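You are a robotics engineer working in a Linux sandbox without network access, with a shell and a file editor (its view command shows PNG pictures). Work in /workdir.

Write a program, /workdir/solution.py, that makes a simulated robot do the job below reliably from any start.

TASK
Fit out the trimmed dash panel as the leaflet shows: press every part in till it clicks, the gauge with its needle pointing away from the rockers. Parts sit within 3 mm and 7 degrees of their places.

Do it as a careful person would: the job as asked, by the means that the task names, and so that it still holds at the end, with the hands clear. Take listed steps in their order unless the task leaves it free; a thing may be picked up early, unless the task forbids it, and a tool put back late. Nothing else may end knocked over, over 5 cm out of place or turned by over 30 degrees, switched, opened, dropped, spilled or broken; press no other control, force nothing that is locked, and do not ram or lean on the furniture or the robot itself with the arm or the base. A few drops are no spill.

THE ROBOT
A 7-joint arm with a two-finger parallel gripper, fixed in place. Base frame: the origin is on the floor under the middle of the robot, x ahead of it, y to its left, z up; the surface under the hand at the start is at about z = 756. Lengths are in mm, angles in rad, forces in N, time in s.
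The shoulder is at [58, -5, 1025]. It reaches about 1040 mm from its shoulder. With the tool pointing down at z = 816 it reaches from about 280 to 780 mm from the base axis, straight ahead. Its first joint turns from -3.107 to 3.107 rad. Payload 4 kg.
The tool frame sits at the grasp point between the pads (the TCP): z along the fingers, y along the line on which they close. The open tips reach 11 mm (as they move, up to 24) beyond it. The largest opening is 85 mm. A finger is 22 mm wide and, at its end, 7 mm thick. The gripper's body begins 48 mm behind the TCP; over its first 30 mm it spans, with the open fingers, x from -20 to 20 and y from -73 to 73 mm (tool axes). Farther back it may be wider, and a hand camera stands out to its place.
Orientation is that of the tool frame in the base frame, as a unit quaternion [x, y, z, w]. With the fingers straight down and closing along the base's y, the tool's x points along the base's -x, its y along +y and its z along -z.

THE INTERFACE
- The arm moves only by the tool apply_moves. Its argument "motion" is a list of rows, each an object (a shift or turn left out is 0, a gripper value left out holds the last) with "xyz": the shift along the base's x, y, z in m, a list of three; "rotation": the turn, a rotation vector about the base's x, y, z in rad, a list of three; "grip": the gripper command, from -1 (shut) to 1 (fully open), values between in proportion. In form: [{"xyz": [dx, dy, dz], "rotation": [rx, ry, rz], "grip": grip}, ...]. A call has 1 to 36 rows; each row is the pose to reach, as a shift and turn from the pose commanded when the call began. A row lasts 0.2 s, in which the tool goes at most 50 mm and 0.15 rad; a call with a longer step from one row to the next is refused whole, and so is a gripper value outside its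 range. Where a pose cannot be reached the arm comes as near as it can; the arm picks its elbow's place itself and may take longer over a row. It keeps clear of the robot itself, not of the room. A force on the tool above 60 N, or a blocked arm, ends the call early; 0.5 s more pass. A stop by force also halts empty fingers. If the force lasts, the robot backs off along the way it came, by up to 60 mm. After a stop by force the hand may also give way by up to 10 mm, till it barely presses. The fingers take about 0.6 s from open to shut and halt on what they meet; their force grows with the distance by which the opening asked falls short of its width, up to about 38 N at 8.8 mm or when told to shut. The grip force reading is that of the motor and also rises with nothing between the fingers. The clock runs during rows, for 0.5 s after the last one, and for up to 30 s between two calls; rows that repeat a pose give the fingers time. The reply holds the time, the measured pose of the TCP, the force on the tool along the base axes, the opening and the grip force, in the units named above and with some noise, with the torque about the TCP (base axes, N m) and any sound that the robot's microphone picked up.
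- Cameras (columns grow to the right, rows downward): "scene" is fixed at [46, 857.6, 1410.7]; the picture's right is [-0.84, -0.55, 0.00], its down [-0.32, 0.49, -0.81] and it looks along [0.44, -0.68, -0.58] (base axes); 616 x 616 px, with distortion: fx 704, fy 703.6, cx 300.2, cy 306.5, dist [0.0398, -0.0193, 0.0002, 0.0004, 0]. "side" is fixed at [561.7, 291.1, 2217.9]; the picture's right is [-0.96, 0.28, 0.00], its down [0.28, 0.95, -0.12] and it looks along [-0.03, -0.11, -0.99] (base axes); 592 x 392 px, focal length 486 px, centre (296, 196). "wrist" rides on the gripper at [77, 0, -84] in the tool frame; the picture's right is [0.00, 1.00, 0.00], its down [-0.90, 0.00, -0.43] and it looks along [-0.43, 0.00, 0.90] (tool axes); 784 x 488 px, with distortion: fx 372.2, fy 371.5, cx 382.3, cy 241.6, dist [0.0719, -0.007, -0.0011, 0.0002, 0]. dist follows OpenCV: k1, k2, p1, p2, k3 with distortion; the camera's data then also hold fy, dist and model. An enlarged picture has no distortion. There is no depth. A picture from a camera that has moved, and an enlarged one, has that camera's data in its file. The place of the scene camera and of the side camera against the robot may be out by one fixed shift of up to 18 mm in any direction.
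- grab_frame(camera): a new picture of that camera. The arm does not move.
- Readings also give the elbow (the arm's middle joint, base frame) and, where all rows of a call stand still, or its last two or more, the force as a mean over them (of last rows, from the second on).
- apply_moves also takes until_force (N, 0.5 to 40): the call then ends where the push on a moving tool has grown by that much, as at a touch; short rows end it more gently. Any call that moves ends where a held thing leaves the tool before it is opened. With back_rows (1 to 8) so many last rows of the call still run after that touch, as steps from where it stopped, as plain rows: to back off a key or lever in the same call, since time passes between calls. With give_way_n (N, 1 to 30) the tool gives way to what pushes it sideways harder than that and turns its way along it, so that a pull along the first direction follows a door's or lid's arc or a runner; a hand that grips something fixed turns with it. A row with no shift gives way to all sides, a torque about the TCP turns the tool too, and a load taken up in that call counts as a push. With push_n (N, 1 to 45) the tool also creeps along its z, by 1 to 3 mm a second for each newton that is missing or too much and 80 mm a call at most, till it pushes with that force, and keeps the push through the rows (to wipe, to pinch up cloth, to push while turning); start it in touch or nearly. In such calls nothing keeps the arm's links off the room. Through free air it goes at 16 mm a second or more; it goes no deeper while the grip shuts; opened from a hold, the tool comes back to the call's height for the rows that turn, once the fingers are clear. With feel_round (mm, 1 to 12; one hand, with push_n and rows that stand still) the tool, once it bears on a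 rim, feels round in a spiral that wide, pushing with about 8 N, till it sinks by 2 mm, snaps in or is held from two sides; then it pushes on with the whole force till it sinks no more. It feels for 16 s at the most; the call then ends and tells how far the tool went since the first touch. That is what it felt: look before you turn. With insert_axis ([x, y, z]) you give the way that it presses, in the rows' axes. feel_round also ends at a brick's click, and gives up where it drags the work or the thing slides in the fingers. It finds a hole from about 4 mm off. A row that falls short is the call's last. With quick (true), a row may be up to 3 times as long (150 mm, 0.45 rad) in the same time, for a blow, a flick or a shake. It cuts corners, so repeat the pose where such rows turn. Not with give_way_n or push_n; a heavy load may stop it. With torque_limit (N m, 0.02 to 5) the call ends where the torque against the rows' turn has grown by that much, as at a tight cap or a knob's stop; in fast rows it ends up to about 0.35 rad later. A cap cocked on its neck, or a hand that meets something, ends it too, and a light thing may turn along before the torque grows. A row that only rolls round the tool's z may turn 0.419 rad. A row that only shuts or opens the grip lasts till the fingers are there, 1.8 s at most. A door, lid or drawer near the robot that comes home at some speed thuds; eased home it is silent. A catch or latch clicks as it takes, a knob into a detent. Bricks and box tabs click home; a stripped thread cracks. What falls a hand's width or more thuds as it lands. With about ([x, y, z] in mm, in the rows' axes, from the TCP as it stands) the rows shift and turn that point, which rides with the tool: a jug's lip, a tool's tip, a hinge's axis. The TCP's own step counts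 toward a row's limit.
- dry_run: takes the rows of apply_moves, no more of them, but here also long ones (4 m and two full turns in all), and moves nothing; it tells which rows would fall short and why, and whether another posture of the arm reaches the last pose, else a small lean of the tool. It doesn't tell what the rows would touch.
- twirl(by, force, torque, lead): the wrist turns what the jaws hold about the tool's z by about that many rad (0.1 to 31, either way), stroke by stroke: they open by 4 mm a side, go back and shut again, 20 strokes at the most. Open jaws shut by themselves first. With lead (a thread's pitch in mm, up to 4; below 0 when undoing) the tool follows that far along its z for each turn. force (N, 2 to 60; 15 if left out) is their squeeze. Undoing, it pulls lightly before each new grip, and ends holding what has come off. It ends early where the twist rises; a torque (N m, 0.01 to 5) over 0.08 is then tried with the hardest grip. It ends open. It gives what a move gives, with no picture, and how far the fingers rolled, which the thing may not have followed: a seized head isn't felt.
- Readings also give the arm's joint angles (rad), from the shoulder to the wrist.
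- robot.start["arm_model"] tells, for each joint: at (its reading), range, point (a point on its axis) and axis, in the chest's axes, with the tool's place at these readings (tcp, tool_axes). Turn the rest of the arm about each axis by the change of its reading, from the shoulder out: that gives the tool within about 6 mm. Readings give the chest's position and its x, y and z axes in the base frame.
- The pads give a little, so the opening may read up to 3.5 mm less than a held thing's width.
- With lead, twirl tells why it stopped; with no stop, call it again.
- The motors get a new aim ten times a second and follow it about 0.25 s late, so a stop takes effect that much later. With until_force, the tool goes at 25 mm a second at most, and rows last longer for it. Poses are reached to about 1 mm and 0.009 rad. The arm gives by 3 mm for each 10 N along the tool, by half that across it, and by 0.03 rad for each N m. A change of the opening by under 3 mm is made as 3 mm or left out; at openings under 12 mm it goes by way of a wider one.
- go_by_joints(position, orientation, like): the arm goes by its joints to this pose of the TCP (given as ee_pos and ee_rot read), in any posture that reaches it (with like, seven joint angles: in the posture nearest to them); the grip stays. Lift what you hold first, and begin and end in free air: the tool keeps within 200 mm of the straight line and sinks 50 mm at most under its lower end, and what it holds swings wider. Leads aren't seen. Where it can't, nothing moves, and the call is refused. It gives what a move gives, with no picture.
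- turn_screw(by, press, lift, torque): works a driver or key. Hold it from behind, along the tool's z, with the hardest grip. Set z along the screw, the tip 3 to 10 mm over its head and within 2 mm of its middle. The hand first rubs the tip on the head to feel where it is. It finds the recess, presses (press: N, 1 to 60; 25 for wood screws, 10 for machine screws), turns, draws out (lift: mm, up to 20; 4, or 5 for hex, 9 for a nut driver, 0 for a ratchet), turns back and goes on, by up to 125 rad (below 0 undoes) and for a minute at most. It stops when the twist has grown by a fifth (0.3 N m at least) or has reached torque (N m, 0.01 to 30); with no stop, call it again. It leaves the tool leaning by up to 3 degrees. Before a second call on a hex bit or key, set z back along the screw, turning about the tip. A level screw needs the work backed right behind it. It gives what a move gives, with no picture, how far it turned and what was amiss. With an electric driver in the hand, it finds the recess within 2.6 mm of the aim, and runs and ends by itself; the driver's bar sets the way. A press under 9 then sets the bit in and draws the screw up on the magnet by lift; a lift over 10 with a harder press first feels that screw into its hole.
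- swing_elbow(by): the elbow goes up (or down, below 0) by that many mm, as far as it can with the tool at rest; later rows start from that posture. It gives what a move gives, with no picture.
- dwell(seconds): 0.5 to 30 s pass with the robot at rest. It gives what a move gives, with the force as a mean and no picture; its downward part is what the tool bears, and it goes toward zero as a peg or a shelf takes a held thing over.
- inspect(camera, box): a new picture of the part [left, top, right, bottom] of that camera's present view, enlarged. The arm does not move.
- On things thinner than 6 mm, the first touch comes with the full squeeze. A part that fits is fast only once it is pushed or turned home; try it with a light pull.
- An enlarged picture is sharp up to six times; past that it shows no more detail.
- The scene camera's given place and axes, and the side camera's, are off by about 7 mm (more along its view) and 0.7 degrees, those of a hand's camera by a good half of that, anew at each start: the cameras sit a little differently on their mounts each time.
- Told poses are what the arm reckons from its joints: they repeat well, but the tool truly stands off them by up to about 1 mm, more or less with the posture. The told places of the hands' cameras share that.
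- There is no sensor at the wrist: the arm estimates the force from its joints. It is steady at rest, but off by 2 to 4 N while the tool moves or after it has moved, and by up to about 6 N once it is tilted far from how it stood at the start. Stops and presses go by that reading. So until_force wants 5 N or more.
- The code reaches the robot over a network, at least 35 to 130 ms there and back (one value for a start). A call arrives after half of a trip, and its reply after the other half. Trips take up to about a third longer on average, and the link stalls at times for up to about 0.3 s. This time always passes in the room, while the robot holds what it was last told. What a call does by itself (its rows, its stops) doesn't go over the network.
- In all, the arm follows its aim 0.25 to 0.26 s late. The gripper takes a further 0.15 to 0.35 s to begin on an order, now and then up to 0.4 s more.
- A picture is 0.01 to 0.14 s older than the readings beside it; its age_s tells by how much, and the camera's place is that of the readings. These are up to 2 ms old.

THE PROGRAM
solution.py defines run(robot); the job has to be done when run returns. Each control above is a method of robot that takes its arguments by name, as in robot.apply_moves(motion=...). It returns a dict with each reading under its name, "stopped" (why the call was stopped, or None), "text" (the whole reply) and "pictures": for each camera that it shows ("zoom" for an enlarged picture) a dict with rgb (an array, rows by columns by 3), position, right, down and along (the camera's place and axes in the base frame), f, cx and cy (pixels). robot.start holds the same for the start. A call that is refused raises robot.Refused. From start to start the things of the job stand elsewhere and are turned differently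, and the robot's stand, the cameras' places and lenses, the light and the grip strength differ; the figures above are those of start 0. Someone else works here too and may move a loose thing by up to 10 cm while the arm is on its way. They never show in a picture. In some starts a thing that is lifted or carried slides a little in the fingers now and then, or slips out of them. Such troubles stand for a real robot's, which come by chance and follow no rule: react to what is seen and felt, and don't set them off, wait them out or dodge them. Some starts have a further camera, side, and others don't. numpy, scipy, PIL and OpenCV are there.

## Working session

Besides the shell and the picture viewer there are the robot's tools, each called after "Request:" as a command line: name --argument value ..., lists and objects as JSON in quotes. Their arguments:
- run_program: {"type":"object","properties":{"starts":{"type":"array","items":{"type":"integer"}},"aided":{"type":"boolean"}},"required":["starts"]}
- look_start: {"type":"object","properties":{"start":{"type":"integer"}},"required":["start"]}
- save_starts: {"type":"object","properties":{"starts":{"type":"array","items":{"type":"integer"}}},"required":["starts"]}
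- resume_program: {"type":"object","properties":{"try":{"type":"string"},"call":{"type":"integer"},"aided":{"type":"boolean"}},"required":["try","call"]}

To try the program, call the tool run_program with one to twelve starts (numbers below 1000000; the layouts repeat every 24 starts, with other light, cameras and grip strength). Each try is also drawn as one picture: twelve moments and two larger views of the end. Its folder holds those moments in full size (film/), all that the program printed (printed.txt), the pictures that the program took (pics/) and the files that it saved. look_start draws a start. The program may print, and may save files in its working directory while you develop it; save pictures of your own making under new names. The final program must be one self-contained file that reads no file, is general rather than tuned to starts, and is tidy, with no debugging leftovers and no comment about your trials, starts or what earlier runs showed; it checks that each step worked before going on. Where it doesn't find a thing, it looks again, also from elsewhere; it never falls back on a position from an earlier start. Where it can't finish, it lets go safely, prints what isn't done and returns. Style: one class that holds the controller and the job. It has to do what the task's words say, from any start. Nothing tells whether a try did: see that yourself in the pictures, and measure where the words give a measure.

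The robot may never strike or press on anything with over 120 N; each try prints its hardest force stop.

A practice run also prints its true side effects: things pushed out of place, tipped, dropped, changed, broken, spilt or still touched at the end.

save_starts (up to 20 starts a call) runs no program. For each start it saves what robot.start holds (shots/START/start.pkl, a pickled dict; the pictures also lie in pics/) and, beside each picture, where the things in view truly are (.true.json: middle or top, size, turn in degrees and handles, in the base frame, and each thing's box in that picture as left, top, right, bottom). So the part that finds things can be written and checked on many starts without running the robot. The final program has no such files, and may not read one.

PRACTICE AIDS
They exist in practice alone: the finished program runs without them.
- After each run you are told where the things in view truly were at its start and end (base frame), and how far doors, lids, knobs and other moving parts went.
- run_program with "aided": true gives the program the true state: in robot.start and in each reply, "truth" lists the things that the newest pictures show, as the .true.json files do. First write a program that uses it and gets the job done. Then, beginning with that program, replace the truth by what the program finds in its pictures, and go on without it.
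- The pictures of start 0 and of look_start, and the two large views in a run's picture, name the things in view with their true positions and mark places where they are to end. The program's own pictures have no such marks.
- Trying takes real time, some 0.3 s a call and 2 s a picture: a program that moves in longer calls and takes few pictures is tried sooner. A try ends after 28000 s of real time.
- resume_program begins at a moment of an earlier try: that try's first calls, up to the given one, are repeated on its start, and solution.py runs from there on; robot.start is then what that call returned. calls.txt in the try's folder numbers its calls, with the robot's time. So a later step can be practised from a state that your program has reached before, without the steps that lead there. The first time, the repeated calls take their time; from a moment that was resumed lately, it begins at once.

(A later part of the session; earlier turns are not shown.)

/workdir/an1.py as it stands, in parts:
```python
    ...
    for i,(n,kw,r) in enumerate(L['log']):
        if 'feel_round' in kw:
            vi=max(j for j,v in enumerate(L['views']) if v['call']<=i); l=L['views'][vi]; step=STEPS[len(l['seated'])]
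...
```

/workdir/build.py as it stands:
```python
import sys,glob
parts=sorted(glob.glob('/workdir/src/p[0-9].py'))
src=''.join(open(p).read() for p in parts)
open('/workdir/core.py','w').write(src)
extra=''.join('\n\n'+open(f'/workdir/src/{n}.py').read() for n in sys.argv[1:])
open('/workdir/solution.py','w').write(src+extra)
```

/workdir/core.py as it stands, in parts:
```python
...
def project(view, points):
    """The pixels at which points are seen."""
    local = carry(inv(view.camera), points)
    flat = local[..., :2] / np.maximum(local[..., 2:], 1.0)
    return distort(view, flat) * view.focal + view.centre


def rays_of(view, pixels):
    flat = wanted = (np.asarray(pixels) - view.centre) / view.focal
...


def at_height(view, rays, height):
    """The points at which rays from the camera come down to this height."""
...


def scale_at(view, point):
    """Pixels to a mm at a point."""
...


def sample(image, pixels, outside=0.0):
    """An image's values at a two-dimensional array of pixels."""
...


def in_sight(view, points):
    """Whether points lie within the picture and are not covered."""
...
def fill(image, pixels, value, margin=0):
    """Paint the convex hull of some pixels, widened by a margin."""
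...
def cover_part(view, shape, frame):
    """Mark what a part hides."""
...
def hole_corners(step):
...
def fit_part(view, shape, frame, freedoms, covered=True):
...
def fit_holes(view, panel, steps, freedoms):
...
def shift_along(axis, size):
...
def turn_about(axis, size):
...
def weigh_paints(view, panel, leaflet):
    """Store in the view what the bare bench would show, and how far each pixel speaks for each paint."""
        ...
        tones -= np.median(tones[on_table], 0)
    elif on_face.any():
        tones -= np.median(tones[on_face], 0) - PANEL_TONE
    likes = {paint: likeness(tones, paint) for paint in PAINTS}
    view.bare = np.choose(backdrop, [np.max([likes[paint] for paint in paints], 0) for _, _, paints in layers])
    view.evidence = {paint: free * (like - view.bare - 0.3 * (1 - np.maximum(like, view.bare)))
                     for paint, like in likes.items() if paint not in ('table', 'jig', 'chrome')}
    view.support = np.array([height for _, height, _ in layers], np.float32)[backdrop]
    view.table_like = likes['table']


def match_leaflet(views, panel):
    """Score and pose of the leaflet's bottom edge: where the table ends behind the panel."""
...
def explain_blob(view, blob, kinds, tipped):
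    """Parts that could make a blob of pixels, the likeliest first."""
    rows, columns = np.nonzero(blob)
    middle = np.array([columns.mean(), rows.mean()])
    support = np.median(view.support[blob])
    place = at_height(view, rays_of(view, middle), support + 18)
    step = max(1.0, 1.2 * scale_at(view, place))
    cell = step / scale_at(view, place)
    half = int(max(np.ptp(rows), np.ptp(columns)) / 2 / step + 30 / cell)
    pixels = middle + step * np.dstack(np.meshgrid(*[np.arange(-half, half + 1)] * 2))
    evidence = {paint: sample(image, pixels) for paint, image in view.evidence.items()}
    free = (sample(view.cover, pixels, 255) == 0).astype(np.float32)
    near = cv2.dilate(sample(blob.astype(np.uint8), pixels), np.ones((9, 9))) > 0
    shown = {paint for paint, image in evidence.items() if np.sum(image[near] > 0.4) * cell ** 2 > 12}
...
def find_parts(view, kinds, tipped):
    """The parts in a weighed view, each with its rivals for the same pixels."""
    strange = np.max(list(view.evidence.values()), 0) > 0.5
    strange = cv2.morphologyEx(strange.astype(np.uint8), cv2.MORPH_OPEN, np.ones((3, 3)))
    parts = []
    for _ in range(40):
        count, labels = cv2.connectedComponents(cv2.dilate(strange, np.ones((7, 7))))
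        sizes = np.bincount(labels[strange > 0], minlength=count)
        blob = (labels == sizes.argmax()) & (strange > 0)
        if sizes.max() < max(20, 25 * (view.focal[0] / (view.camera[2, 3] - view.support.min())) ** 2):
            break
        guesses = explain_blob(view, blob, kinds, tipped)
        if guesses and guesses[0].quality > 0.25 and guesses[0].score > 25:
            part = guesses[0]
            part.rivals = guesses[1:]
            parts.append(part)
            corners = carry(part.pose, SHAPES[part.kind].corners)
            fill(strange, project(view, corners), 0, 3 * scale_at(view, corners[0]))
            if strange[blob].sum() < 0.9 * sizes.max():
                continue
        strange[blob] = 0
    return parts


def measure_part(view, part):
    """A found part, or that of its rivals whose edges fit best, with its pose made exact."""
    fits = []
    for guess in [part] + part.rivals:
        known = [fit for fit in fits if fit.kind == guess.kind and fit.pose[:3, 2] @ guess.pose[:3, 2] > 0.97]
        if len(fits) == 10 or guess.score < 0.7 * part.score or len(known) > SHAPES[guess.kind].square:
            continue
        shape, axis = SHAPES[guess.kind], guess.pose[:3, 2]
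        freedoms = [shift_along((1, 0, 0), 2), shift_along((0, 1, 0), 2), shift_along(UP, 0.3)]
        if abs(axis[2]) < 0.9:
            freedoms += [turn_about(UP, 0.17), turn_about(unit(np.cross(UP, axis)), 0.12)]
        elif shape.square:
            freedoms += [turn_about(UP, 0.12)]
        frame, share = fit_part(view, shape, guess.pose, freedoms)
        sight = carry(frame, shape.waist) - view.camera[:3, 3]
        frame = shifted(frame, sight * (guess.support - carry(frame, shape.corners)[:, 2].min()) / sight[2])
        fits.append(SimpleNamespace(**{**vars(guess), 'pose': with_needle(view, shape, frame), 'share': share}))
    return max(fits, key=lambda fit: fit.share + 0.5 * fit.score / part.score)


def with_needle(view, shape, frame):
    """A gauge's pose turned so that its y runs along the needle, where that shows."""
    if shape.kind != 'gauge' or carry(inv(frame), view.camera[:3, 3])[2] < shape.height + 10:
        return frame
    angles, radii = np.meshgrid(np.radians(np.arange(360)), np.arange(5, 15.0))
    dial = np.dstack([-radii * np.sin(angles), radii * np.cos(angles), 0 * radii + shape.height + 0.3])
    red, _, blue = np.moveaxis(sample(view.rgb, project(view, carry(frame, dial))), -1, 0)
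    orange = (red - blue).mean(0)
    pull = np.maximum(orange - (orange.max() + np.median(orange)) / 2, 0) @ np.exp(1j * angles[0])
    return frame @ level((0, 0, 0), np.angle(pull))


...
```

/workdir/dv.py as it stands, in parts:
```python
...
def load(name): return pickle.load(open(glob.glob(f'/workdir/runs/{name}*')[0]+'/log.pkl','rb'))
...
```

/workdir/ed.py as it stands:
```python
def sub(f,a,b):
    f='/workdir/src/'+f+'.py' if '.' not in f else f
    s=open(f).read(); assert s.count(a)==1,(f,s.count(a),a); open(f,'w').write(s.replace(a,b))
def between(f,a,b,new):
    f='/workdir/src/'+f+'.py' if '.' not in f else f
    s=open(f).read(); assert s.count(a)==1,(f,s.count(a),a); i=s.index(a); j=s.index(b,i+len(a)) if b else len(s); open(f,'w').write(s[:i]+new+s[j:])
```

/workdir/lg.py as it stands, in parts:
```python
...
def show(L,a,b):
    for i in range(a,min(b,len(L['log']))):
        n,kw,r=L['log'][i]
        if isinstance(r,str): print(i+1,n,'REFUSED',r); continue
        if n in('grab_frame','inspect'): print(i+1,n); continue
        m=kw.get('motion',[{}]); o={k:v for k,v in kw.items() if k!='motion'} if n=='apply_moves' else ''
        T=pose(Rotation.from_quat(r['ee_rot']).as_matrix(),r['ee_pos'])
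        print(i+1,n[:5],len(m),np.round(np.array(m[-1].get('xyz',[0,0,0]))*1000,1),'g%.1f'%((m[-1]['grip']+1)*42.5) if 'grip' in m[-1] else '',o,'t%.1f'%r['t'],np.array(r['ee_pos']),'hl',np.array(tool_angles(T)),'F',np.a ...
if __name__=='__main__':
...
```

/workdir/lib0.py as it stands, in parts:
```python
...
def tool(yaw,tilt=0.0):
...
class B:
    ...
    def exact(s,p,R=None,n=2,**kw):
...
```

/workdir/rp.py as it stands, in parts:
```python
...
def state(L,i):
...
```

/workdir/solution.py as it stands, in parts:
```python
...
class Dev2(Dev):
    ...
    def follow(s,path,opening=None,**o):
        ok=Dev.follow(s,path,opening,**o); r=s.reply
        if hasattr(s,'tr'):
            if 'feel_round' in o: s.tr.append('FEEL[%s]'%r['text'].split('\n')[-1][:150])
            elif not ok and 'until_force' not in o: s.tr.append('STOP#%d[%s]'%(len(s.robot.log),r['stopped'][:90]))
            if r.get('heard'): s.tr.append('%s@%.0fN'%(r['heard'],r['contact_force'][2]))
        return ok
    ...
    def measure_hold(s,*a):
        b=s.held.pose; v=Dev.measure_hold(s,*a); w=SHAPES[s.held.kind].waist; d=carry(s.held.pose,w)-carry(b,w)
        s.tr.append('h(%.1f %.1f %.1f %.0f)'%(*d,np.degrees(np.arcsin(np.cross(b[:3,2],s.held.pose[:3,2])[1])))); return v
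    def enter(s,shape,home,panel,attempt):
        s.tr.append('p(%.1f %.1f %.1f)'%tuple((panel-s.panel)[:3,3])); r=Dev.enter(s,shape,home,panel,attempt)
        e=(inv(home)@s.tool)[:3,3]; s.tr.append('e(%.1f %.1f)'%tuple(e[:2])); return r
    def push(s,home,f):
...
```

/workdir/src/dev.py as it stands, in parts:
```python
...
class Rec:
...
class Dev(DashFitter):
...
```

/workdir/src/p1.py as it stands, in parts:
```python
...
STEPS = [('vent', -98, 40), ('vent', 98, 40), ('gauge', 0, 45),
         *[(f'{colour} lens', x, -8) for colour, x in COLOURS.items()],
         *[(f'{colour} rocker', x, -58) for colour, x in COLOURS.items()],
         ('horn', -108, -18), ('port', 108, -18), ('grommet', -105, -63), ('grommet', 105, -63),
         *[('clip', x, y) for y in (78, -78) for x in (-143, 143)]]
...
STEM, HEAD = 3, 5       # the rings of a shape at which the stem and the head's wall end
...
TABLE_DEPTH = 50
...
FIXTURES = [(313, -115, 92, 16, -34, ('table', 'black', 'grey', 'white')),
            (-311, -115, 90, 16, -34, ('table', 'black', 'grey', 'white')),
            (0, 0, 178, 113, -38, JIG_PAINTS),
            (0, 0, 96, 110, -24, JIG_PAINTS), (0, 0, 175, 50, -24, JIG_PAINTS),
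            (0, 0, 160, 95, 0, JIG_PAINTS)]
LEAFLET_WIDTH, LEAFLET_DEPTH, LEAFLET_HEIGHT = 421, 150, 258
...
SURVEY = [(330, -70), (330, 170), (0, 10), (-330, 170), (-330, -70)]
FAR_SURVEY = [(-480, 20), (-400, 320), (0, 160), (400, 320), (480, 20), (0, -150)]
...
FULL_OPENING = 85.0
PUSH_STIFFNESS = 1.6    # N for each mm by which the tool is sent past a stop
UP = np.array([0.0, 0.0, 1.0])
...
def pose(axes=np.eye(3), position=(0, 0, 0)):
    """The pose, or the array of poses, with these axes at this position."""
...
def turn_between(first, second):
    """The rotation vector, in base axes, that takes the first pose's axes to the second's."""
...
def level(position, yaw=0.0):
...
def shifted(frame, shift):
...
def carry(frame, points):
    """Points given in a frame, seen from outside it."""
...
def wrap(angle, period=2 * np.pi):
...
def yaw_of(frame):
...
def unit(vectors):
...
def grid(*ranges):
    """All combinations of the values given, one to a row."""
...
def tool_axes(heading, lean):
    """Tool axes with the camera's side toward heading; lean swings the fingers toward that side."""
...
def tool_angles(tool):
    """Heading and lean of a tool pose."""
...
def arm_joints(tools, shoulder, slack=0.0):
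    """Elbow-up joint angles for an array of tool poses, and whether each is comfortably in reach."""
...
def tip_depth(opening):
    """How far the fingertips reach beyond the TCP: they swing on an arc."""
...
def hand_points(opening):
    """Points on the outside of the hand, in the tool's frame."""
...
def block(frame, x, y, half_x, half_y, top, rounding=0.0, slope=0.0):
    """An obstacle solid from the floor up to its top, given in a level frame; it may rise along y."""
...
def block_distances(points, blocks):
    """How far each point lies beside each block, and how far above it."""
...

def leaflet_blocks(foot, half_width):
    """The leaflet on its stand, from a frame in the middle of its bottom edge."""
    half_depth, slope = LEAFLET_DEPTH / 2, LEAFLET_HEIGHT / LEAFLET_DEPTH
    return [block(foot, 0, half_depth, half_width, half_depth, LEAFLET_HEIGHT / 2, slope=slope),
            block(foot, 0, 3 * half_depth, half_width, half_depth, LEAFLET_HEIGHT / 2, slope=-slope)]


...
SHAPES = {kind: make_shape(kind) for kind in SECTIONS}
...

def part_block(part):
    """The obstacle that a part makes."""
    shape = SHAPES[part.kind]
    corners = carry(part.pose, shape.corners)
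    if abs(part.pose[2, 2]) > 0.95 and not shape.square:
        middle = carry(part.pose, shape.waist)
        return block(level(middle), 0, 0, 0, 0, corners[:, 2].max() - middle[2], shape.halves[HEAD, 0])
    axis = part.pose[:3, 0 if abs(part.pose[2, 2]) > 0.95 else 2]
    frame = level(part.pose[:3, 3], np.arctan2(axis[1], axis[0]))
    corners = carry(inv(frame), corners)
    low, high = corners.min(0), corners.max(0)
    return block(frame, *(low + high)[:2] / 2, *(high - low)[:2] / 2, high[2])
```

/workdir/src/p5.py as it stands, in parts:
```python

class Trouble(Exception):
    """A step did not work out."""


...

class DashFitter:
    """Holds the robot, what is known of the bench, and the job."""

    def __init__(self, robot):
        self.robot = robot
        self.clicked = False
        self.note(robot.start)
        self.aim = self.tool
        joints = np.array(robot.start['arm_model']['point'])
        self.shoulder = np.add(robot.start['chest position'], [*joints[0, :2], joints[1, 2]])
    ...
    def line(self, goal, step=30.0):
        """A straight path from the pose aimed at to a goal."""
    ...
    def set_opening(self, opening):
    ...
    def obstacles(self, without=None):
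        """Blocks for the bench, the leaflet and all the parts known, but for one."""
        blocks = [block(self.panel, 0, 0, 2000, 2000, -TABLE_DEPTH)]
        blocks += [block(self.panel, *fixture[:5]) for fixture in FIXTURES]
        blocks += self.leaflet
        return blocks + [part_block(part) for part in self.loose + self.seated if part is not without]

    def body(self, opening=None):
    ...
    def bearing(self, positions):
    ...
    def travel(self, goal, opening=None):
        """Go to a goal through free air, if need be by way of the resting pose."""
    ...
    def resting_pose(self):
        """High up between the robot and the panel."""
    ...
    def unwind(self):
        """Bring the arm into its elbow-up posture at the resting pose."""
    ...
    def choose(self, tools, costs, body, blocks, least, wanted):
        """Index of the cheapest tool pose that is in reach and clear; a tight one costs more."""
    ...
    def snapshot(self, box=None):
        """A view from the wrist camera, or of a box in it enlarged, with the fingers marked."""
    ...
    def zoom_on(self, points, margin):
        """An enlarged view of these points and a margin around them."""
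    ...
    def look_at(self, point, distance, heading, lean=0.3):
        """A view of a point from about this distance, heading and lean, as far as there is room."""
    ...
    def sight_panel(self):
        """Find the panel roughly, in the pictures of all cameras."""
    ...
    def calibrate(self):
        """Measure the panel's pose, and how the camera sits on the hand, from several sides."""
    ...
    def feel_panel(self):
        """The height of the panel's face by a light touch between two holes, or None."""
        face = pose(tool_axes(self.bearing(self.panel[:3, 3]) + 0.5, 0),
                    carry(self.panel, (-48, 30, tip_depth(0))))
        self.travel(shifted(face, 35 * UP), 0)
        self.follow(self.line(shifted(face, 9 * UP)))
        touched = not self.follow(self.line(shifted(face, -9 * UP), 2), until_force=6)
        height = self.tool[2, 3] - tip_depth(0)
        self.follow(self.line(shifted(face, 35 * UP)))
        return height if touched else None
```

```bash
cd /workdir && cp -r src tmp/src_012 && python - <<'E'
from ed import *
# ---- p3
sub('p3',"""    view.table_like = likes['table']
""","""    view.table_like, view.bench = likes['table'], bench_blocks(panel)


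def support_under(view, ray):
    \"\"\"The height of the lowest surface on which a part seen along this ray can stand.\"\"\"
    tops = np.array(view.bench)[:, 2]
    for height in np.unique(tops):
        beside, above = block_distances(at_height(view, ray, height + np.arange(16, 70, 3)[:, None]), view.bench)
        if tops[beside[0] < 0].max(initial=0) == height and np.maximum(beside, above).min() > 0:
            return height
    return tops.min()
""")
sub('p1',"""def leaflet_blocks(""","""def bench_blocks(panel):
    \"\"\"The table first, then the things fixed on it.\"\"\"
    return [block(panel, 0, 0, 2000, 2000, -TABLE_DEPTH)] + [block(panel, *row[:5]) for row in FIXTURES]


def leaflet_blocks(""")
sub('p3',"    support = np.median(view.support[blob])\n","    support = support_under(view, rays_of(view, middle))\n")
sub('p3',"""            part = guesses[0]
            part.rivals = guesses[1:]
            parts.append(part)
""","""            part = guesses[0]
            parts.append(part)
""")
sub('p3','''"""The parts in a weighed view, each with its rivals for the same pixels."""''','''"""The parts in a weighed view, upright or, if they may be tipped, in any pose."""''')
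sub('p3',"""            fill(strange, project(view, corners), 0, 3 * scale_at(view, corners[0]))
""","""            fill(strange, project(view, corners), 0, 3 * scale_at(view, corners[0]))
            part.blob = blob & (strange == 0)
""")
between('p3',"def measure_part(view, part):","def with_needle",'''def loose_freedoms(shape, frame, shift, spin):
    """The ways in which a part can be off a pose at rest."""
    axis = frame[:3, 2]
    freedoms = [shift_along((1, 0, 0), shift), shift_along((0, 1, 0), shift), shift_along(UP, 0.3)]
    if abs(axis[2]) < 0.9:
        return freedoms + [turn_about(UP, 1.4 * spin), turn_about(unit(np.cross(UP, axis)), spin)]
    return freedoms + [turn_about(UP, spin)] * shape.square


def settle(view, shape, frame, support):
    """A part's pose slid along the line of sight till it rests on its support."""
    sight = carry(frame, shape.waist) - view.camera[:3, 3]
    return shifted(frame, sight * (support - carry(frame, shape.corners)[:, 2].min()) / sight[2])


def measure_part(view, blob, kinds):
    """Of the parts that could make a blob, the one whose edges fit best, with its pose made exact."""
    guesses, fits = explain_blob(view, blob, kinds, True), []
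    for guess in guesses:
        shape, axis = SHAPES[guess.kind], guess.pose[:3, 2]
        alike = [fit.pose[:3, 2] @ axis for fit in fits
                 if fit.kind == guess.kind and abs(fit.pose[2, 2] - axis[2]) < 0.5]
        if guess.score < 0.6 * guesses[0].score or len(alike) > 4 or np.sum(np.greater(alike, 0.97)) > shape.square:
            continue
        frame, guess.share = fit_part(view, shape, guess.pose, loose_freedoms(shape, guess.pose, 2, 0.12))
        guess.pose = with_needle(view, shape, settle(view, shape, frame, guess.support))
        guess.sight = unit(carry(frame, shape.waist) - view.camera[:3, 3])
        guess.merit = guess.share + 0.5 * guess.score / guesses[0].score + 0.05 * (axis[2] > 0.9)
        fits.append(guess)
    return max(fits, key=lambda fit: fit.merit, default=None)


''')
# ---- p5
between('p5',"\nclass Trouble(Exception):","class DashFitter:","\n")
s=open('src/p5.py').read().replace('Trouble(','RuntimeError(')
s=s.replace("""        blocks = [block(self.panel, 0, 0, 2000, 2000, -TABLE_DEPTH)]
        blocks += [block(self.panel, *fixture[:5]) for fixture in FIXTURES]
        blocks += self.leaflet
        return blocks + [part_block(part) for part in self.loose + self.seated if part is not without]
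""","""        parts = [part_block(part) for part in self.loose + self.seated if part is not without]
        return bench_blocks(self.panel) + self.leaflet + parts
""")
s=s.replace('''    """Holds the robot, what is known of the bench, and the job."""''','''    """Holds the robot, what is known of the bench, and the job. A move that fails raises RuntimeError."""''')
open('src/p5.py','w').write(s)
E
cat > src/p6.py <<'E'

    # ------------------------------------------------------------ the parts on the bench

    def needed(self):
        """The kinds of the parts still to be fitted, one for each."""
        return [kind for kind, _, _ in STEPS[len(self.seated):]]

    def on_table(self, part):
        return part.support < self.panel[2, 3] - TABLE_DEPTH + 3

    def forget(self, part):
        self.loose = [other for other in self.loose if other is not part]

    def cover_fitted(self, view):
        for part in self.seated:
            cover_part(view, SHAPES[part.kind], part.pose)

    def observe(self, view):
        """Bring the list of loose parts up to date with a view; returns the parts found in it."""
        def overlap(first, second):
            widths = SHAPES[first.kind].halves[HEAD, 0] + SHAPES[second.kind].halves[HEAD, 0]
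            return norm((waist_of(first) - waist_of(second))[:2]) < 0.75 * widths

        def gone(part):
            head = carry(part.pose, SHAPES[part.kind].waist + (SHAPES[part.kind].rings[HEAD] * [0.6, 0.6, 0]))
            pixels = project(view, head)[None]
            return (in_sight(view, head).all() and sample(view.bare, pixels).mean() > 0.8
                    and sample(view.support, pixels).max() < part.support + 20)

        self.cover_fitted(view)
        weigh_paints(view, self.panel, self.leaflet)
        found = [part for part in find_parts(view, sorted(set(self.needed())), self.upset)
                 if self.on_table(part) or self.upset and part.kind == self.needed()[0]]
        self.loose = [old for old in self.loose if not gone(old) and not any(
            overlap(old, new) and new.seen > min(old.seen, 0.9) for new in found)]
        found = [new for new in found if not any(overlap(old, new) for old in self.loose)]
        self.loose += found
        return found

    def view_bench(self, x, y, aside=0.0):
        """A view from high above a place given in the panel's frame."""
        return self.look_at(carry(self.panel, (x, y, -35)), 380, yaw_of(self.panel) + np.pi / 2 + aside)

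    def survey(self):
        """Look the bench over for the leaflet and the parts."""
        views = [self.view_bench(x, y) for x, y in SURVEY]
        for view in views:
            weigh_paints(view, self.panel, self.leaflet)
        score, foot = match_leaflet(views, self.panel)
        self.leaflet = leaflet_blocks(foot, LEAFLET_WIDTH / 2 + 10) if score > 1.0 else self.leaflet
        for view in views:
            self.observe(view)

    def search(self):
        """Views in which to find a missing part: where it was last seen, then all over, from several sides."""
        place = self.last_seen
        for aside in (0, 1.6, -1.6):
            yield self.look_at(place, 300, self.bearing(place) + aside, 0.1)
        for aside in (0, 1.2, -1.2):
            for x, y in SURVEY + FAR_SURVEY:
                yield self.view_bench(x, y, aside)

    def examine(self, part, heading, lean):
        """Look closely at a loose part; returns what stands in its place, measured, or None."""
        place = waist_of(part)
        view = self.look_at(place, 175, heading, lean)
        self.forget(part)
        for self.upset in sorted({self.upset, True}):
            found = [new for new in self.observe(view) if norm(waist_of(new) - place) < 45 and new.blob.any()]
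            if found:
                nearest = min(found, key=lambda new: norm(waist_of(new) - place))
                self.forget(nearest)
                part = measure_part(view, nearest.blob, sorted(set(self.needed()))) or nearest
                self.loose.append(part)
                return part if part is not nearest else None
        return None

    def locate(self, step):
        """Find a loose part for a step and measure it, or return None."""
        kind, search, doubts = step[0], self.search(), []

        def doubted(part):
            return sum(norm(waist_of(part) - place) < 20 for place in doubts)

        while len(doubts) < 30:
            parts = sorted((part for part in self.loose if part.kind == kind and doubted(part) < 3),
                           key=lambda part: (self.on_table(part), doubted(part), -min(part.seen * part.quality, 0.45)))
            if not parts:
                view, self.upset = next(search, None), True
                if view is None:
                    break
                self.observe(view)
                continue
            plans = ((part, self.plan_grasp(part, step)) for part in parts)
            part, grasp = next((plan for plan in plans if plan[1]), (parts[0], None))
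            self.last_seen, looks = waist_of(part), doubted(part)
            heading, lean = tool_angles(grasp.tool) if grasp else (self.bearing(self.last_seen), 0)
            part = self.examine(part, heading + (0, 1.6, -1.6)[looks], lean)
            if part and part.kind == kind and part.seen > 0.8 and part.share > (0.55, 0.48, 0.4)[looks]:
                return part
            doubts.append(self.last_seen)
        return None

    def confirm(self, part):
        """Look at a measured part once more, from where the hand is now, and correct its pose."""
        shape, view = SHAPES[part.kind], self.snapshot()
        self.cover_fitted(view)
        freedoms = loose_freedoms(shape, part.pose, 0.8, 0.03) + [shift_along(part.sight, 4)]
        frame, share = fit_part(view, shape, part.pose, freedoms)
        if share < min(0.42, 0.7 * part.share):
            self.forget(part)
            raise RuntimeError(f'the {part.kind} is no longer where it was')
        near_fixture = block_distances(waist_of(part), bench_blocks(self.panel)[1:])[0].min() < 20
        lowest = max(carry(frame, shape.corners)[:, 2].min(), self.panel[2, 3] - TABLE_DEPTH)
        if near_fixture and abs(lowest - part.support) > 4:
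            part.support = lowest
        part.pose = settle(view, shape, frame, part.support)

    # ------------------------------------------------------------ picking up

    def seat_of(self, step, panel=None):
        """The pose of a step's part when it is home."""
        kind, x, y = step
        return (self.panel if panel is None else panel) @ level((x, y, -SHAPES[kind].stem_length))

    def plan_grasp(self, part, step):
        """A deep grasp with the hand as nearly along the part as reach and room allow.

        It takes the head and leaves the stem's end free, or takes the stem of a part on its head.
        """
        shape, axis = SHAPES[part.kind], part.pose[:3, 2]
        ring, middle = (STEM, (shape.stem_length - 8.4) * UP) if axis[2] < -0.8 else (HEAD, shape.waist)
        if abs(axis[2]) < 0.95:
            headings = np.arctan2(axis[1], axis[0]) + np.array([0, np.pi])
        elif shape.square:
            headings = yaw_of(part.pose) + np.arange(4) * np.pi / 2
        else:
            headings = tool_angles(self.aim)[0] + np.radians(np.arange(0, 360, 10))
        bites = (1.5, 4, 6, 8.5) if ring == HEAD else (1.5, 4)
        heading, lean, bite, aside = grid(headings, np.arange(-10, 11) * 0.1, bites, (-6, 0, 6)).T
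        axes = tool_axes(heading, lean)
        lengthwise = shape.square & (abs(axes[:, :, 1] @ part.pose[:3, 1]) > 0.7)
        widths = 2 * shape.halves[ring, lengthwise.astype(int)]
        contact = np.c_[aside, 0 * aside, tip_depth(widths) - bite]
        tools = pose(axes, carry(part.pose, middle) - np.einsum('nij,nj->ni', axes, contact))

        # The part's axis in tool axes, and how far the fingertips reach past the contact either way along it.
        across, _, along = (axis @ axes).T
        slant = np.arccos(np.clip(-along, -1, 1))
        toward_foot, toward_top = (11 * abs(across) + side * (aside * across - bite * along) for side in (1, -1))
        costs = (1.5 * slant + 0.07 * (8.5 - bite) + 0.02 * abs(aside) + 0.15 * (shape.square & ~lengthwise)
                 + 0.1 * abs(wrap(heading - self.bearing(tools[:, :3, 3])))
                 + 0.05 * abs(wrap(heading - tool_angles(self.aim)[0])))
        if ring == HEAD:
            costs += np.interp(middle[2] - toward_foot, (4.5, 5, 7), (0.8, 0.3, 0))
        else:
            costs[toward_top > 7.5] = np.inf
        if axis[2] > 0.95 and (shape.square or part.kind == 'gauge'):
            seats = self.seat_of(step) @ level((0, 0, 0), np.array([0, np.pi][:1 + shape.square]))
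            costs += 0.5 * ~np.any([arm_joints(seat @ inv(part.pose) @ tools, self.shoulder)[1] for seat in seats], 0)
        costs[~arm_joints(shifted(tools, 85 * UP), self.shoulder, slack=0.05)[1]] = np.inf

        plans = []
        for width in np.unique(widths):
            for gap in (5, 2.5):
                body = np.r_[hand_points(width + 2 * gap), hand_points(width)[:30]]
                best, cost = self.choose(tools, np.where(widths == width, costs, np.inf), body,
                                         self.obstacles(part), 0.7, 5)
                plans.append((cost + 0.3 * (gap < 5), best, width + 2 * gap))
        cost, best, opening = min(plans, key=lambda plan: plan[0])
        return None if best is None else SimpleNamespace(tool=tools[best], width=widths[best], opening=opening)

    def grasp(self, part, step):
        """Close the fingers on a measured part, after a last look from just above it."""
        for _ in range(3):
            grasp, planned = self.plan_grasp(part, step), part.pose
            if grasp is None:
                raise RuntimeError(f'no room to grasp the {part.kind}')
            lowest = carry(grasp.tool, hand_points(grasp.opening))[:, 2].min()
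            top = carry(part.pose, SHAPES[part.kind].corners)[:, 2].max()
            self.travel(shifted(grasp.tool, (top + 10 - lowest) * UP), grasp.opening)
            if abs(self.opening - grasp.opening) > 2:
                self.set_opening(grasp.opening)
            self.confirm(part)
            goal = part.pose @ inv(planned) @ grasp.tool
            if norm((goal - grasp.tool)[:3, 3]) < 2:
                break
        if not self.follow(self.line(goal, 4), until_force=7):
            raise RuntimeError(f'the fingers met something beside the {part.kind}')
        self.set_opening(0)
        self.forget(part)
        if not -4 < self.opening - grasp.width < 2:
            self.set_opening(max(grasp.opening, self.opening + 6))
            raise RuntimeError(f'the fingers did not close on the {part.kind}')
        self.loose = [other for other in self.loose if self.on_table(other)]
        self.held = SimpleNamespace(kind=part.kind, pose=inv(self.tool) @ part.pose, width=grasp.width)
        self.held.pose[1, 3] -= waist_of(self.held)[1]

    def check_hold(self):
        if not -4 < self.opening - self.held.width < 2:
            raise RuntimeError(f'the {self.held.kind} has slipped')

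    def rise(self, height):
        self.follow(self.line(shifted(self.aim, height * UP), 15))

    def release(self):
        """Open the fingers a little and rise clear."""
        self.last_seen, self.held = carry(self.tool, waist_of(self.held)), None
        self.set_opening(max(self.opening + 6, 14))
        self.rise(40)

    def measure_hold(self, also=np.zeros((0, 3))):
        """See how the part lies in the fingers; returns the enlarged view, which also shows these points."""
        shape = SHAPES[self.held.kind]
        view = self.zoom_on(np.r_[carry(self.tool @ self.held.pose, shape.corners), also], 10)
        ahead, closing, _ = view.tool[:3, :3].T
        frame, fits = view.tool @ self.held.pose, []
        for slide, doubt in ((0, 1), (3, 3)):
            freedoms = [shift_along(np.cross(closing, UP), doubt), shift_along(closing, 0.5),
                        shift_along(UP, 0.3 + slide), turn_about(closing, 0.04 * doubt)]
            freedoms += [turn_about(frame[:3, 2], 0.02)] * shape.square
            fitted, share = fit_part(view, shape, shifted(frame, -slide * UP), freedoms, covered=False)
            fits.append((share - 0.02 * slide, fitted))
        share, fitted = max(fits, key=lambda fit: fit[0])
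        if share > 0.35:
            self.held.pose = inv(view.tool) @ with_needle(view, shape, fitted)
        cover_part(view, shape, view.tool @ self.held.pose)
        return view

    # ------------------------------------------------------------ putting in

    def plan_entry(self, step, panel):
        """The tool's pose with the held part as deep in its hole as the hand can bring it, or None."""
        shape, seat = SHAPES[step[0]], self.seat_of(step, panel)
        spins = np.radians(np.arange(0, 360, 180 if shape.square else 10))
        if shape.kind != 'gauge' and not shape.square:
            spins = spins + tool_angles(self.aim)[0] - tool_angles(seat @ inv(self.held.pose))[0]
        free = carry(inv(self.held.pose), hand_points(self.held.width)[:30])[:, 2].min()
        deepest = min(free - 1, shape.stem_length - 2)
        if deepest < 3.5 or self.held.pose[2, 2] > -0.6:
            return None
        spin, depth = grid(spins, np.arange(deepest, 3.4, -1.5)).T
        tools = seat @ level(np.outer(shape.stem_length - depth, UP), spin) @ inv(self.held.pose)
        headings = tool_angles(tools)[0]
        costs = (0.1 * abs(wrap(headings - self.bearing(seat[:3, 3])))
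                 + 0.12 * abs(wrap(headings - tool_angles(self.aim)[0]))
                 + np.interp(depth, (3.5, 7, 20), (1.2, 0.4, 0)) + 2 * (shape.kind == 'gauge') * (spin > 0))
        blocks = self.leaflet + [part_block(part) for part in self.loose + self.seated]
        blocks.append(block(self.panel, 0, 0, 160, 95, -4))
        best, _ = self.choose(tools, costs, hand_points(self.held.width + 6), blocks, -1, 4)
        return None if best is None else tools[best]

    def insert(self, step):
        """Bring the held part over its hole and lower it in; tells whether it is in."""
        for attempt in range(3):
            panel, goal = self.panel, self.plan_entry(step, self.panel)
            for _ in range(3):
                if goal is None:
                    return False
                hover = self.over_hole(goal, panel, 30 + 0.4 * SHAPES[step[0]].halves[HEAD, 0])
                self.travel(hover)
                self.check_hold()
                view = self.measure_hold(carry(self.panel, hole_corners(step)))
                self.cover_fitted(view)
                freedoms = [shift_along(axis, size) for axis, size in zip(np.eye(3), (1.5, 1.5, 0.3))]
                seen, share = fit_holes(view, self.panel, STEPS[len(self.seated):], freedoms)
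                panel = seen if share > 0.45 else self.panel
                goal = self.plan_entry(step, panel)
                if goal is not None and norm(turn_between(hover, goal)) < 0.3:
                    if self.enter(goal, panel, 3 + attempt):
                        return True
                    break
        return False

    def over_hole(self, goal, panel, gap):
        """A tool pose moved up till the held part's foot is this far over the panel."""
        return shifted(goal, (panel[2, 3] + gap - (goal @ self.held.pose)[2, 3]) * UP)

    def enter(self, goal, panel, spiral):
        """Lower the held part into its hole, feeling round if it meets the rim; tells whether it is in."""
        above, rim = self.over_hole(goal, panel, 3.5), self.over_hole(goal, panel, 0)[2, 3]
        self.follow(self.line(above, 12))
        for _ in range(2):
            error = above[:3, 3] - self.tool[:3, 3]
            if norm(error[:2]) > 0.45:
                self.follow(self.line(shifted(self.aim, error)))
        self.check_hold()
        self.follow(self.line(shifted(self.aim, (goal[2, 3] - self.tool[2, 3]) * UP), 2.2), until_force=6)
        entered = rim - min(0.6 * (rim - goal[2, 3]), 5)
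        if self.tool[2, 3] > entered:
            self.check_hold()
            self.follow(np.array([self.aim] * 2), push_n=9, feel_round=spiral, insert_axis=[0, 0, -1])
            self.aim = self.tool
        self.check_hold()
        if self.tool[2, 3] < entered:
            return True
        self.rise(25)
        return False

    def part_in_hole(self, step):
        """Look at a step's hole; returns the part if it stands in there."""
        shape, seat = SHAPES[step[0]], self.seat_of(step)
        view = self.look_at(carry(seat, shape.waist), 165, self.bearing(seat[:3, 3]), 0)
        self.cover_fitted(view)
        freedoms = [shift_along(axis, 1.3) for axis in np.eye(3)] + [turn_about(UP, 0.02)] * shape.square
        frame, share = fit_part(view, shape, shifted(seat, UP), freedoms)
        if share < 0.42:
            return None
        return SimpleNamespace(kind=shape.kind, pose=with_needle(view, shape, frame), share=share,
                               support=frame[2, 3], sight=np.zeros(3))

    def align_needle(self, step):
        """Turn the gauge in its hole till its needle points away from the rockers."""
        for _ in range(5):
            gauge = self.part_in_hole(step)
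            if gauge is None:
                raise RuntimeError('the gauge is not in its hole')
            middle, error = gauge.pose[:3, 3], wrap(yaw_of(self.panel) - yaw_of(gauge.pose))
            if abs(error) < 0.05:
                return
            self.grasp(gauge, step)
            goals = level(middle, error * np.linspace(1, 0, 13)) @ level(-middle) @ shifted(self.aim, 2 * UP)
            self.follow(self.line(goals[arm_joints(goals, self.shoulder, slack=0.12)[1].argmax()]))
            self.release()
        raise RuntimeError('the needle could not be turned right')

    def press(self, step, leeway):
        """Touch a part in its hole with the shut fingers; if it stands low enough, push till it clicks."""
        shape = SHAPES[step[0]]
        top = carry(self.seat_of(step), (0, 0, shape.height + tip_depth(0)))
        turns = np.radians(np.arange(-180, 180, 15))
        tools = pose(tool_axes(tool_angles(self.aim)[0] + turns, 0), top)
        best, _ = self.choose(tools, 0.1 * abs(turns), hand_points(0), self.obstacles(), 0, 5)
        if best is None:
            raise RuntimeError(f'no room to press on the {shape.kind}')
        self.travel(shifted(tools[best], (shape.stem_length + 8) * UP), 0)
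        if self.opening > 3:
            self.set_opening(0)
        self.follow(self.line(shifted(tools[best], -7 * UP), 3.5), until_force=6)
        touch = self.tool[2, 3]
        if not -3.5 < touch - top[2] < leeway:
            raise RuntimeError(f'the {shape.kind} does not stand in its hole')
        for force in (18, 25, 32, 39):
            if not self.clicked:
                depth = self.aim[2, 3] - min(touch, self.tool[2, 3] + 1) + force / PUSH_STIFFNESS
                self.follow(self.line(shifted(self.aim, -depth * UP), 3.5))
        self.follow(self.line(shifted(tools[best], 35 * UP), 15))
        if not self.clicked:
            raise RuntimeError(f'the {shape.kind} did not click')

    def set_down(self):
        """Put the held part down on a free spot: upright if the hand can lean so far, else on its side."""
        shape = SHAPES[self.held.kind]
        spots = carry(self.panel, grid(np.arange(-500, 501, 25), np.arange(-100, 251, 25), [-TABLE_DEPTH]))
        room = block_distances(spots, self.obstacles()[1:])[0].min(1)
        merit = (np.minimum(room, 90) - 0.2 * abs(norm(spots[:, :2] - self.shoulder[:2], axis=1) - 550)
                 - 0.03 * norm(spots - self.tool[:3, 3], axis=1))
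        spots = spots[np.argsort(-merit)[:16]]
        self.measure_hold()
        axis = self.held.pose[:3, 2]
        slant = np.arctan2(-axis[0], -axis[2])
        number, heading, tilt = grid(range(len(spots)), np.radians(np.arange(0, 360, 20)), (0, 1.35, 1.55, 1.75)).T
        lean = np.sign(slant) * tilt - slant
        frames = pose(tool_axes(heading, lean)) @ self.held.pose
        lowest = np.minimum(carry(frames, shape.corners)[..., 2].min(1),
                            carry(pose(tool_axes(heading, lean)), hand_points(self.held.width)[:30])[..., 2].min(1))
        offsets = np.c_[carry(frames, shape.waist[None])[:, 0, :2], lowest]
        tools = pose(tool_axes(heading, lean), spots[number.astype(int)] - offsets)
        costs = 0.03 * number + 2 * tilt + 0.5 * abs(lean) + 0.1 * abs(wrap(heading - self.bearing(tools[:, :3, 3])))
        costs[(abs(lean) > 1.05) | ~arm_joints(shifted(tools, 60 * UP), self.shoulder)[1]] = np.inf
        best, _ = self.choose(shifted(tools, 4 * UP), costs, hand_points(self.held.width + 8), self.obstacles(), 2, 4)
        if best is None:
            raise RuntimeError(f'no place to put the {shape.kind} down')
        self.travel(shifted(tools[best], 45 * UP))
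        self.check_hold()
        self.lower_and_release(50)

    def lower_and_release(self, most):
        """Go down till the held part touches, and let go of it there."""
        self.follow(self.line(shifted(self.aim, -most * UP), 3), until_force=5)
        self.release()

    # ------------------------------------------------------------ the job

    def recover(self):
        """After trouble: rise, put down what is still held, and see what lies there now."""
        self.last_seen = np.r_[self.tool[:2, 3], self.panel[2, 3] - 30] if self.held else self.last_seen
        self.upset, self.aim = True, self.tool
        self.rise(30)
        if self.held and self.opening > 5:
            self.held.width = self.opening
            try:
                self.set_down()
            except RuntimeError:
                if self.opening > 5:
                    self.lower_and_release(300)
        self.held = None

    def fetch(self, step):
        """Pick up a part for a step and leave it standing in its hole."""
        part = self.locate(step)
        if part is None:
            raise LookupError(f'no {step[0]} was found')
        self.grasp(part, step)
        self.rise(45)
        self.check_hold()
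        if not self.insert(step):
            raise RuntimeError(f'the {part.kind} must be grasped anew')
        self.release()

    def fit(self, step):
        """Carry out one step of the leaflet."""
        kind, missed = step[0], 0
        self.clicked = self.upset = False
        for attempt in range(14):
            try:
                in_hole = attempt > 0 and missed < 2 and self.part_in_hole(step)
                if not in_hole:
                    if attempt:
                        self.observe(next(self.search()))
                    missed = 0
                    self.fetch(step)
                missed += 1
                if kind == 'gauge':
                    self.align_needle(step)
                self.press(step, SHAPES[kind].stem_length + 3 if in_hole else 4.5)
                self.seated.append(SimpleNamespace(kind=kind, pose=self.seat_of(step)))
                return
            except RuntimeError as trouble:
                print(f'{kind}: {trouble}')
                self.recover()
        raise RuntimeError(f'the {kind} could not be fitted')

    def run(self):
        try:
            self.sight_panel()
            self.leaflet = leaflet_blocks(self.panel @ level((0, 115, -TABLE_DEPTH)), 330)
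            self.unwind()
            self.calibrate()
            self.survey()
            self.last_seen = self.panel[:3, 3]
            for step in STEPS:
                self.fit(step)
            self.travel(self.resting_pose(), FULL_OPENING)
            print('All parts are in.')
        except (RuntimeError, LookupError) as trouble:
            print(f'Stopped: {trouble}. Not fitted: {", ".join(self.needed())}.')


def run(robot):
    DashFitter(robot).run()
E
python - <<'E'
import sys; sys.path.insert(0,'/workdir')
from ed import *
sub('p1','''def part_block(part):''','''def waist_of(part):
    """The middle of a part's head."""
    return carry(part.pose, SHAPES[part.kind].waist)


def part_block(part):''')
sub('p1',"        middle = carry(part.pose, shape.waist)\n        return block(","        middle = waist_of(part)\n        return block(")
E
cat > src/x2.py <<'E'
import os,builtins
TR=open('trace.txt','w')
class Dev2(Dev):
    tr=[]
    def fit(s,step):
        s.tr=[]; t=s.reply['t']; s.odd=False; c=len(s.robot.log)
        try: Dev.fit(s,step)
        finally:
            print(step[0],'#%d %.0fs'%(c,s.reply['t']-t),*s.tr,file=TR,flush=True)
            if s.odd: print('>',step[0],'#%d %.0fs'%(c,s.reply['t']-t),*[x for x in s.tr if x[0] not in 'hpecl'])
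    def follow(s,path,opening=None,**o):
        ok=Dev.follow(s,path,opening,**o); r=s.reply
        if 'feel_round' in o: s.tr.append('F' if 'sank' in (r['stopped'] or '') else 'F[%s]'%(r['stopped'] or '')[:90])
        elif not ok and 'until_force' not in o: s.tr.append('STOP#%d[%s]'%(len(s.robot.log),r['stopped'][18:44]))
        if r.get('heard'): s.tr.append('%s@%.0f'%(r['heard'],r['contact_force'][2]))
        return ok
    def examine(s,*a):
        p=Dev.examine(s,*a); s.tr.append('x-' if p is None else 'x%.2f'%p.share+('' if p.pose[2,2]>.95 else '!%.1f'%p.pose[2,2])+('' if p.kind==s.needed()[0] else p.kind)+('' if s.on_table(p) else '^')); return p
    def confirm(s,part):
        b=waist_of(part); Dev.confirm(s,part); s.tr.append('c(%.1f %.1f %.1f)'%tuple(s.tool[:3,:3].T@(waist_of(part)-b)))
    def grasp(s,part,step):
        Dev.grasp(s,part,step); s.tr.append('l%.1f,w%.1f,b%.1f'%(tool_angles(s.aim)[1],s.opening-s.held.width,tip_depth(s.opening)-waist_of(s.held)[2]))
    def measure_hold(s,*a):
        b=s.held.pose; v=Dev.measure_hold(s,*a); w=SHAPES[s.held.kind].waist; d=carry(s.held.pose,w)-carry(b,w)
        s.tr.append('h(%.1f %.1f %.1f %.0f)'%(*d,np.degrees(np.arcsin(np.cross(b[:3,2],s.held.pose[:3,2])[1])))); return v
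    def enter(s,goal,panel,sp):
        s.tr.append('p(%.1f %.1f %.1f)'%tuple((panel-s.panel)[:3,3])); r=Dev.enter(s,goal,panel,sp)
        e=(inv(goal)@s.tool)[:3,3]; s.tr.append('e(%.1f %.1f)'%tuple(e[:2])+('' if r else 'OUT')); return r
    def part_in_hole(s,step):
        p=Dev.part_in_hole(s,step); s.tr.append('H-' if p is None else 'H%.2f'%p.share+('/%.0f'%np.degrees(wrap(yaw_of(p.pose)-yaw_of(s.panel))))*(p.kind=='gauge')); return p
    def set_down(s):
        s.tr.append('DOWN#%d'%len(s.robot.log)); return Dev.set_down(s)
    def search(s):
        for v in Dev.search(s): s.tr.append('S'); s.odd=True; yield v
    def recover(s):
        s.odd=True; s.tr.append('R#%d[%s]'%(len(s.robot.log),s.why)); return Dev.recover(s)
Job=Dev2
def run(robot):
    global print
    r=Rec(robot); f=Job(r); t=time.process_time()
    def print(*a,**k):
        if len(a)==1 and re.match(r'[a-z ]+: ',str(a[0])): f.why=a[0].split(': ',1)[1].replace('the ','').replace(a[0].split(':')[0],'').strip()[:26]
        else: builtins.print(*a,**k)
    try: f.run()
    except Exception: traceback.print_exc(file=__import__('sys').stdout)
    print('cpu',round(time.process_time()-t,1),'calls',len(r.log),'t',f.reply['t'],'feels',sum('feel_round' in kw for n,kw,_ in r.log))
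    pickle.dump(dict(views=f.views,log=r.log,start=robot.start,mount=f.mount,panel=f.panel),open('log.pkl','wb'))
E
sed -i "s#TR=open('trace.txt','w')#TR=open('trace.txt','w') if 'runs' in os.getcwd() else None#" src/x2.py
python build.py dev x2 && python - <<'E'
import sys; sys.path.insert(0,'/workdir')
from rp import *
L=load('012_start3')
for i in (11,13,15,20):
    f=state(L,i); step=STEPS[len(f.seated)]; l=L['views'][i]
    if l['tag'][1]!='locate': print(l['tag']); continue
    v=V(l); t=time.time(); found=f.observe(v); t1=time.time()
    p=[q for q in found if q.kind==step[0]][0]
    m=measure_part(v,p.blob,sorted(set(f.needed()))); t2=time.time()
    g=f.plan_grasp(m,step); t3=time.time()
    print(step,m.kind,waist_of(m),m.share,m.support,tool_angles(g.tool),(inv(g.tool)@m.pose)[:3,3],t1-t,t2-t1,t3-t2)
    f.held=SimpleNamespace(kind=m.kind,pose=inv(g.tool)@m.pose,width=g.width)
    e=f.plan_entry(step,f.panel); print(e[:3,3],(e@f.held.pose)[:3,3],time.time()-t3)
E
```

```text
Traceback (most recent call last):
  File "<stdin>", line 11, in <module>
AttributeError: 'NoneType' object has no attribute 'tool'
```

```bash
cd /workdir && cat > t6.py <<'E'
from rp import *
L=load(sys.argv[1])
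for i,l in enumerate(L['views']):
    if l['tag'][1] not in('locate','examine'): continue
    f=state(L,i); step=STEPS[len(f.seated)]
    v=V(l); t=time.time(); found=f.observe(v); t1=time.time()
    p=min([q for q in found if q.kind==step[0]],key=lambda q:norm(project(v,waist_of(q))-(382,190))); f.forget(p)
    m=measure_part(v,p.blob,sorted(set(f.needed()))); t2=time.time()
    g=f.plan_grasp(m,step); t3=time.time()
    f.held=SimpleNamespace(kind=m.kind,pose=inv(g.tool)@m.pose,width=g.width)
    e=f.plan_entry(step,f.panel)
    print(step[0],m.kind,waist_of(m),'%.2f'%m.share,m.pose[2,2].round(1),np.array(tool_angles(g.tool)),waist_of(f.held),g.width,'depth %.1f'%(f.panel[2,3]-(e@f.held.pose)[2,3]),np.array([t1-t,t2-t1,t3-t2,time.time()-t3]))
E
python t6.py 012_start7; python t6.py 012_start3 | sed -n 3,7p
```

```text
vent vent [205.64 651.44 761.29] 0.87 1.0 [1.31 0.  ] [ 0.   -0.   11.03] 58.0 depth 12.5 [0.36 1.8  0.05 0.01]
vent vent [ 64.66 450.63 761.29] 0.87 1.0 [1.48 0.  ] [-0.    0.   11.03] 58.0 depth 12.5 [0.24 1.33 0.03 0.  ]
gauge gauge [690.95 145.48 765.19] 0.60 1.0 [0.26 0.  ] [ 0.    0.   12.27] 52.0 depth 16.4 [0.41 0.42 0.04 0.  ]
red lens red lens [667.59 -70.16 756.99] 0.62 1.0 [-0.07  0.  ] [ 0.   -0.   15.89] 18.0 depth 8.2 [0.24 0.23 0.03 0.  ]
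yellow lens yellow lens [408.39 181.71 756.99] 0.69 1.0 [0.63 0.  ] [ 6.    0.   15.89] 18.0 depth 8.2 [0.26 0.25 0.03 0.  ]
green lens green lens [609.41 178.97 756.99] 0.68 1.0 [0.28 0.  ] [ 0.    0.   15.89] 18.0 depth 8.2 [0.3  0.3  0.04 0.  ]
blue lens blue lens [492.12  35.88 756.99] 0.67 1.0 [0.11 0.  ] [ 0.    0.   15.89] 18.0 depth 8.2 [0.21 0.31 0.03 0.  ]
red rocker red rocker [556.11 422.74 760.04] 0.64 1.0 [1.3 0. ] [ 0.   -0.   14.65] 36.0 depth 11.2 [0.22 0.41 0.02 0.  ]
yellow rocker yellow rocker [197.78 332.96 760.04] 0.65 1.0 [1.53 0.  ] [ 0.    0.   14.65] 36.0 depth 11.2 [0.21 0.47 0.02 0.  ]
yellow rocker yellow rocker [174.72 375.21 760.04] 0.63 1.0 [1.61 0.  ] [ 0.   -0.   14.65] 36.0 depth 11.2 [0.2  0.44 0.02 0.  ]
green rocker green rocker [640.18 220.48 760.04] 0.73 1.0 [1.05 0.  ] [ 0.    0.   14.65] 36.0 depth 11.2 [0.21 0.38 0.04 0.  ]
blue rocker blue rocker [899.82  92.08 760.04] 0.72 1.0 [-0.71  0.7 ] [ 0.   -0.   14.65] 36.0 depth 6.2 [0.25 0.43 0.04 0.  ]
horn horn [471.37  89.7  759.29] 0.67 1.0 [0.26 0.  ] [ 0.    0.   15.22] 30.0 depth 10.5 [0.22 0.28 0.05 0.01]
port port [753.78  52.94 761.29] 0.78 1.0 [0.08 0.  ] [ 0.    0.   15.05] 32.0 depth 12.5 [0.21 0.18 0.05 0.01]
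grommet grommet [260.78 522.95 752.29] 0.81 1.0 [1.13 0.  ] [ 0.   -0.   17.88] 28.0 depth 6.0 [0.21 0.32 0.05 0.01]
grommet grommet [120.98 562.87 752.29] 0.87 1.0 [1.39 0.  ] [ 0.   -0.   17.88] 28.0 depth 6.0 [0.22 0.32 0.05 0.01]
clip clip [285.05 645.82 756.44] 0.79 1.0 [1.14 0.  ] [ 0.    0.   15.94] 16.0 depth 7.6 [0.21 0.28 0.05 0.01]
clip clip [ 28.99 623.95 756.44] 0.77 1.0 [1.66 0.  ] [ 0.    0.   15.94] 16.0 depth 7.6 [0.21 0.25 0.05 0.01]
clip clip [247.29 273.22 756.44] 0.77 1.0 [0.95 0.  ] [ 0.   -0.   15.94] 16.0 depth 7.6 [0.21 0.28 0.05 0.01]
clip clip [336.98 187.17 756.44] 0.73 1.0 [0.61 0.  ] [ 0.   -0.   15.94] 16.0 depth 7.6 [0.21 0.29 0.05 0.01]
gauge gauge [870.52 297.68 765.58] 0.53 1.0 [0.44 0.5 ] [ 0.    0.   12.27] 52.0 depth 12.2 [0.18 0.38 0.04 0.  ]
red lens red lens [405.49 166.97 757.38] 0.60 1.0 [0.44 0.  ] [ 0.    0.   15.89] 18.0 depth 8.2 [0.22 0.22 0.03 0.  ]
yellow lens yellow lens [488.78  30.15 757.38] 0.62 1.0 [0.09 0.  ] [ 0.    0.   15.89] 18.0 depth 8.2 [0.18 0.22 0.03 0.  ]
green lens green lens [577.52 366.5  757.38] 0.68 1.0 [0.78 0.  ] [-6.   -0.   15.89] 18.0 depth 8.2 [0.28 0.21 0.04 0.  ]
green lens green lens [577.55 366.62 757.38] 0.68 1.0 [0.79 0.  ] [-6.   -0.   15.89] 18.0 depth 8.2 [0.28 0.23 0.04 0.  ]
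```

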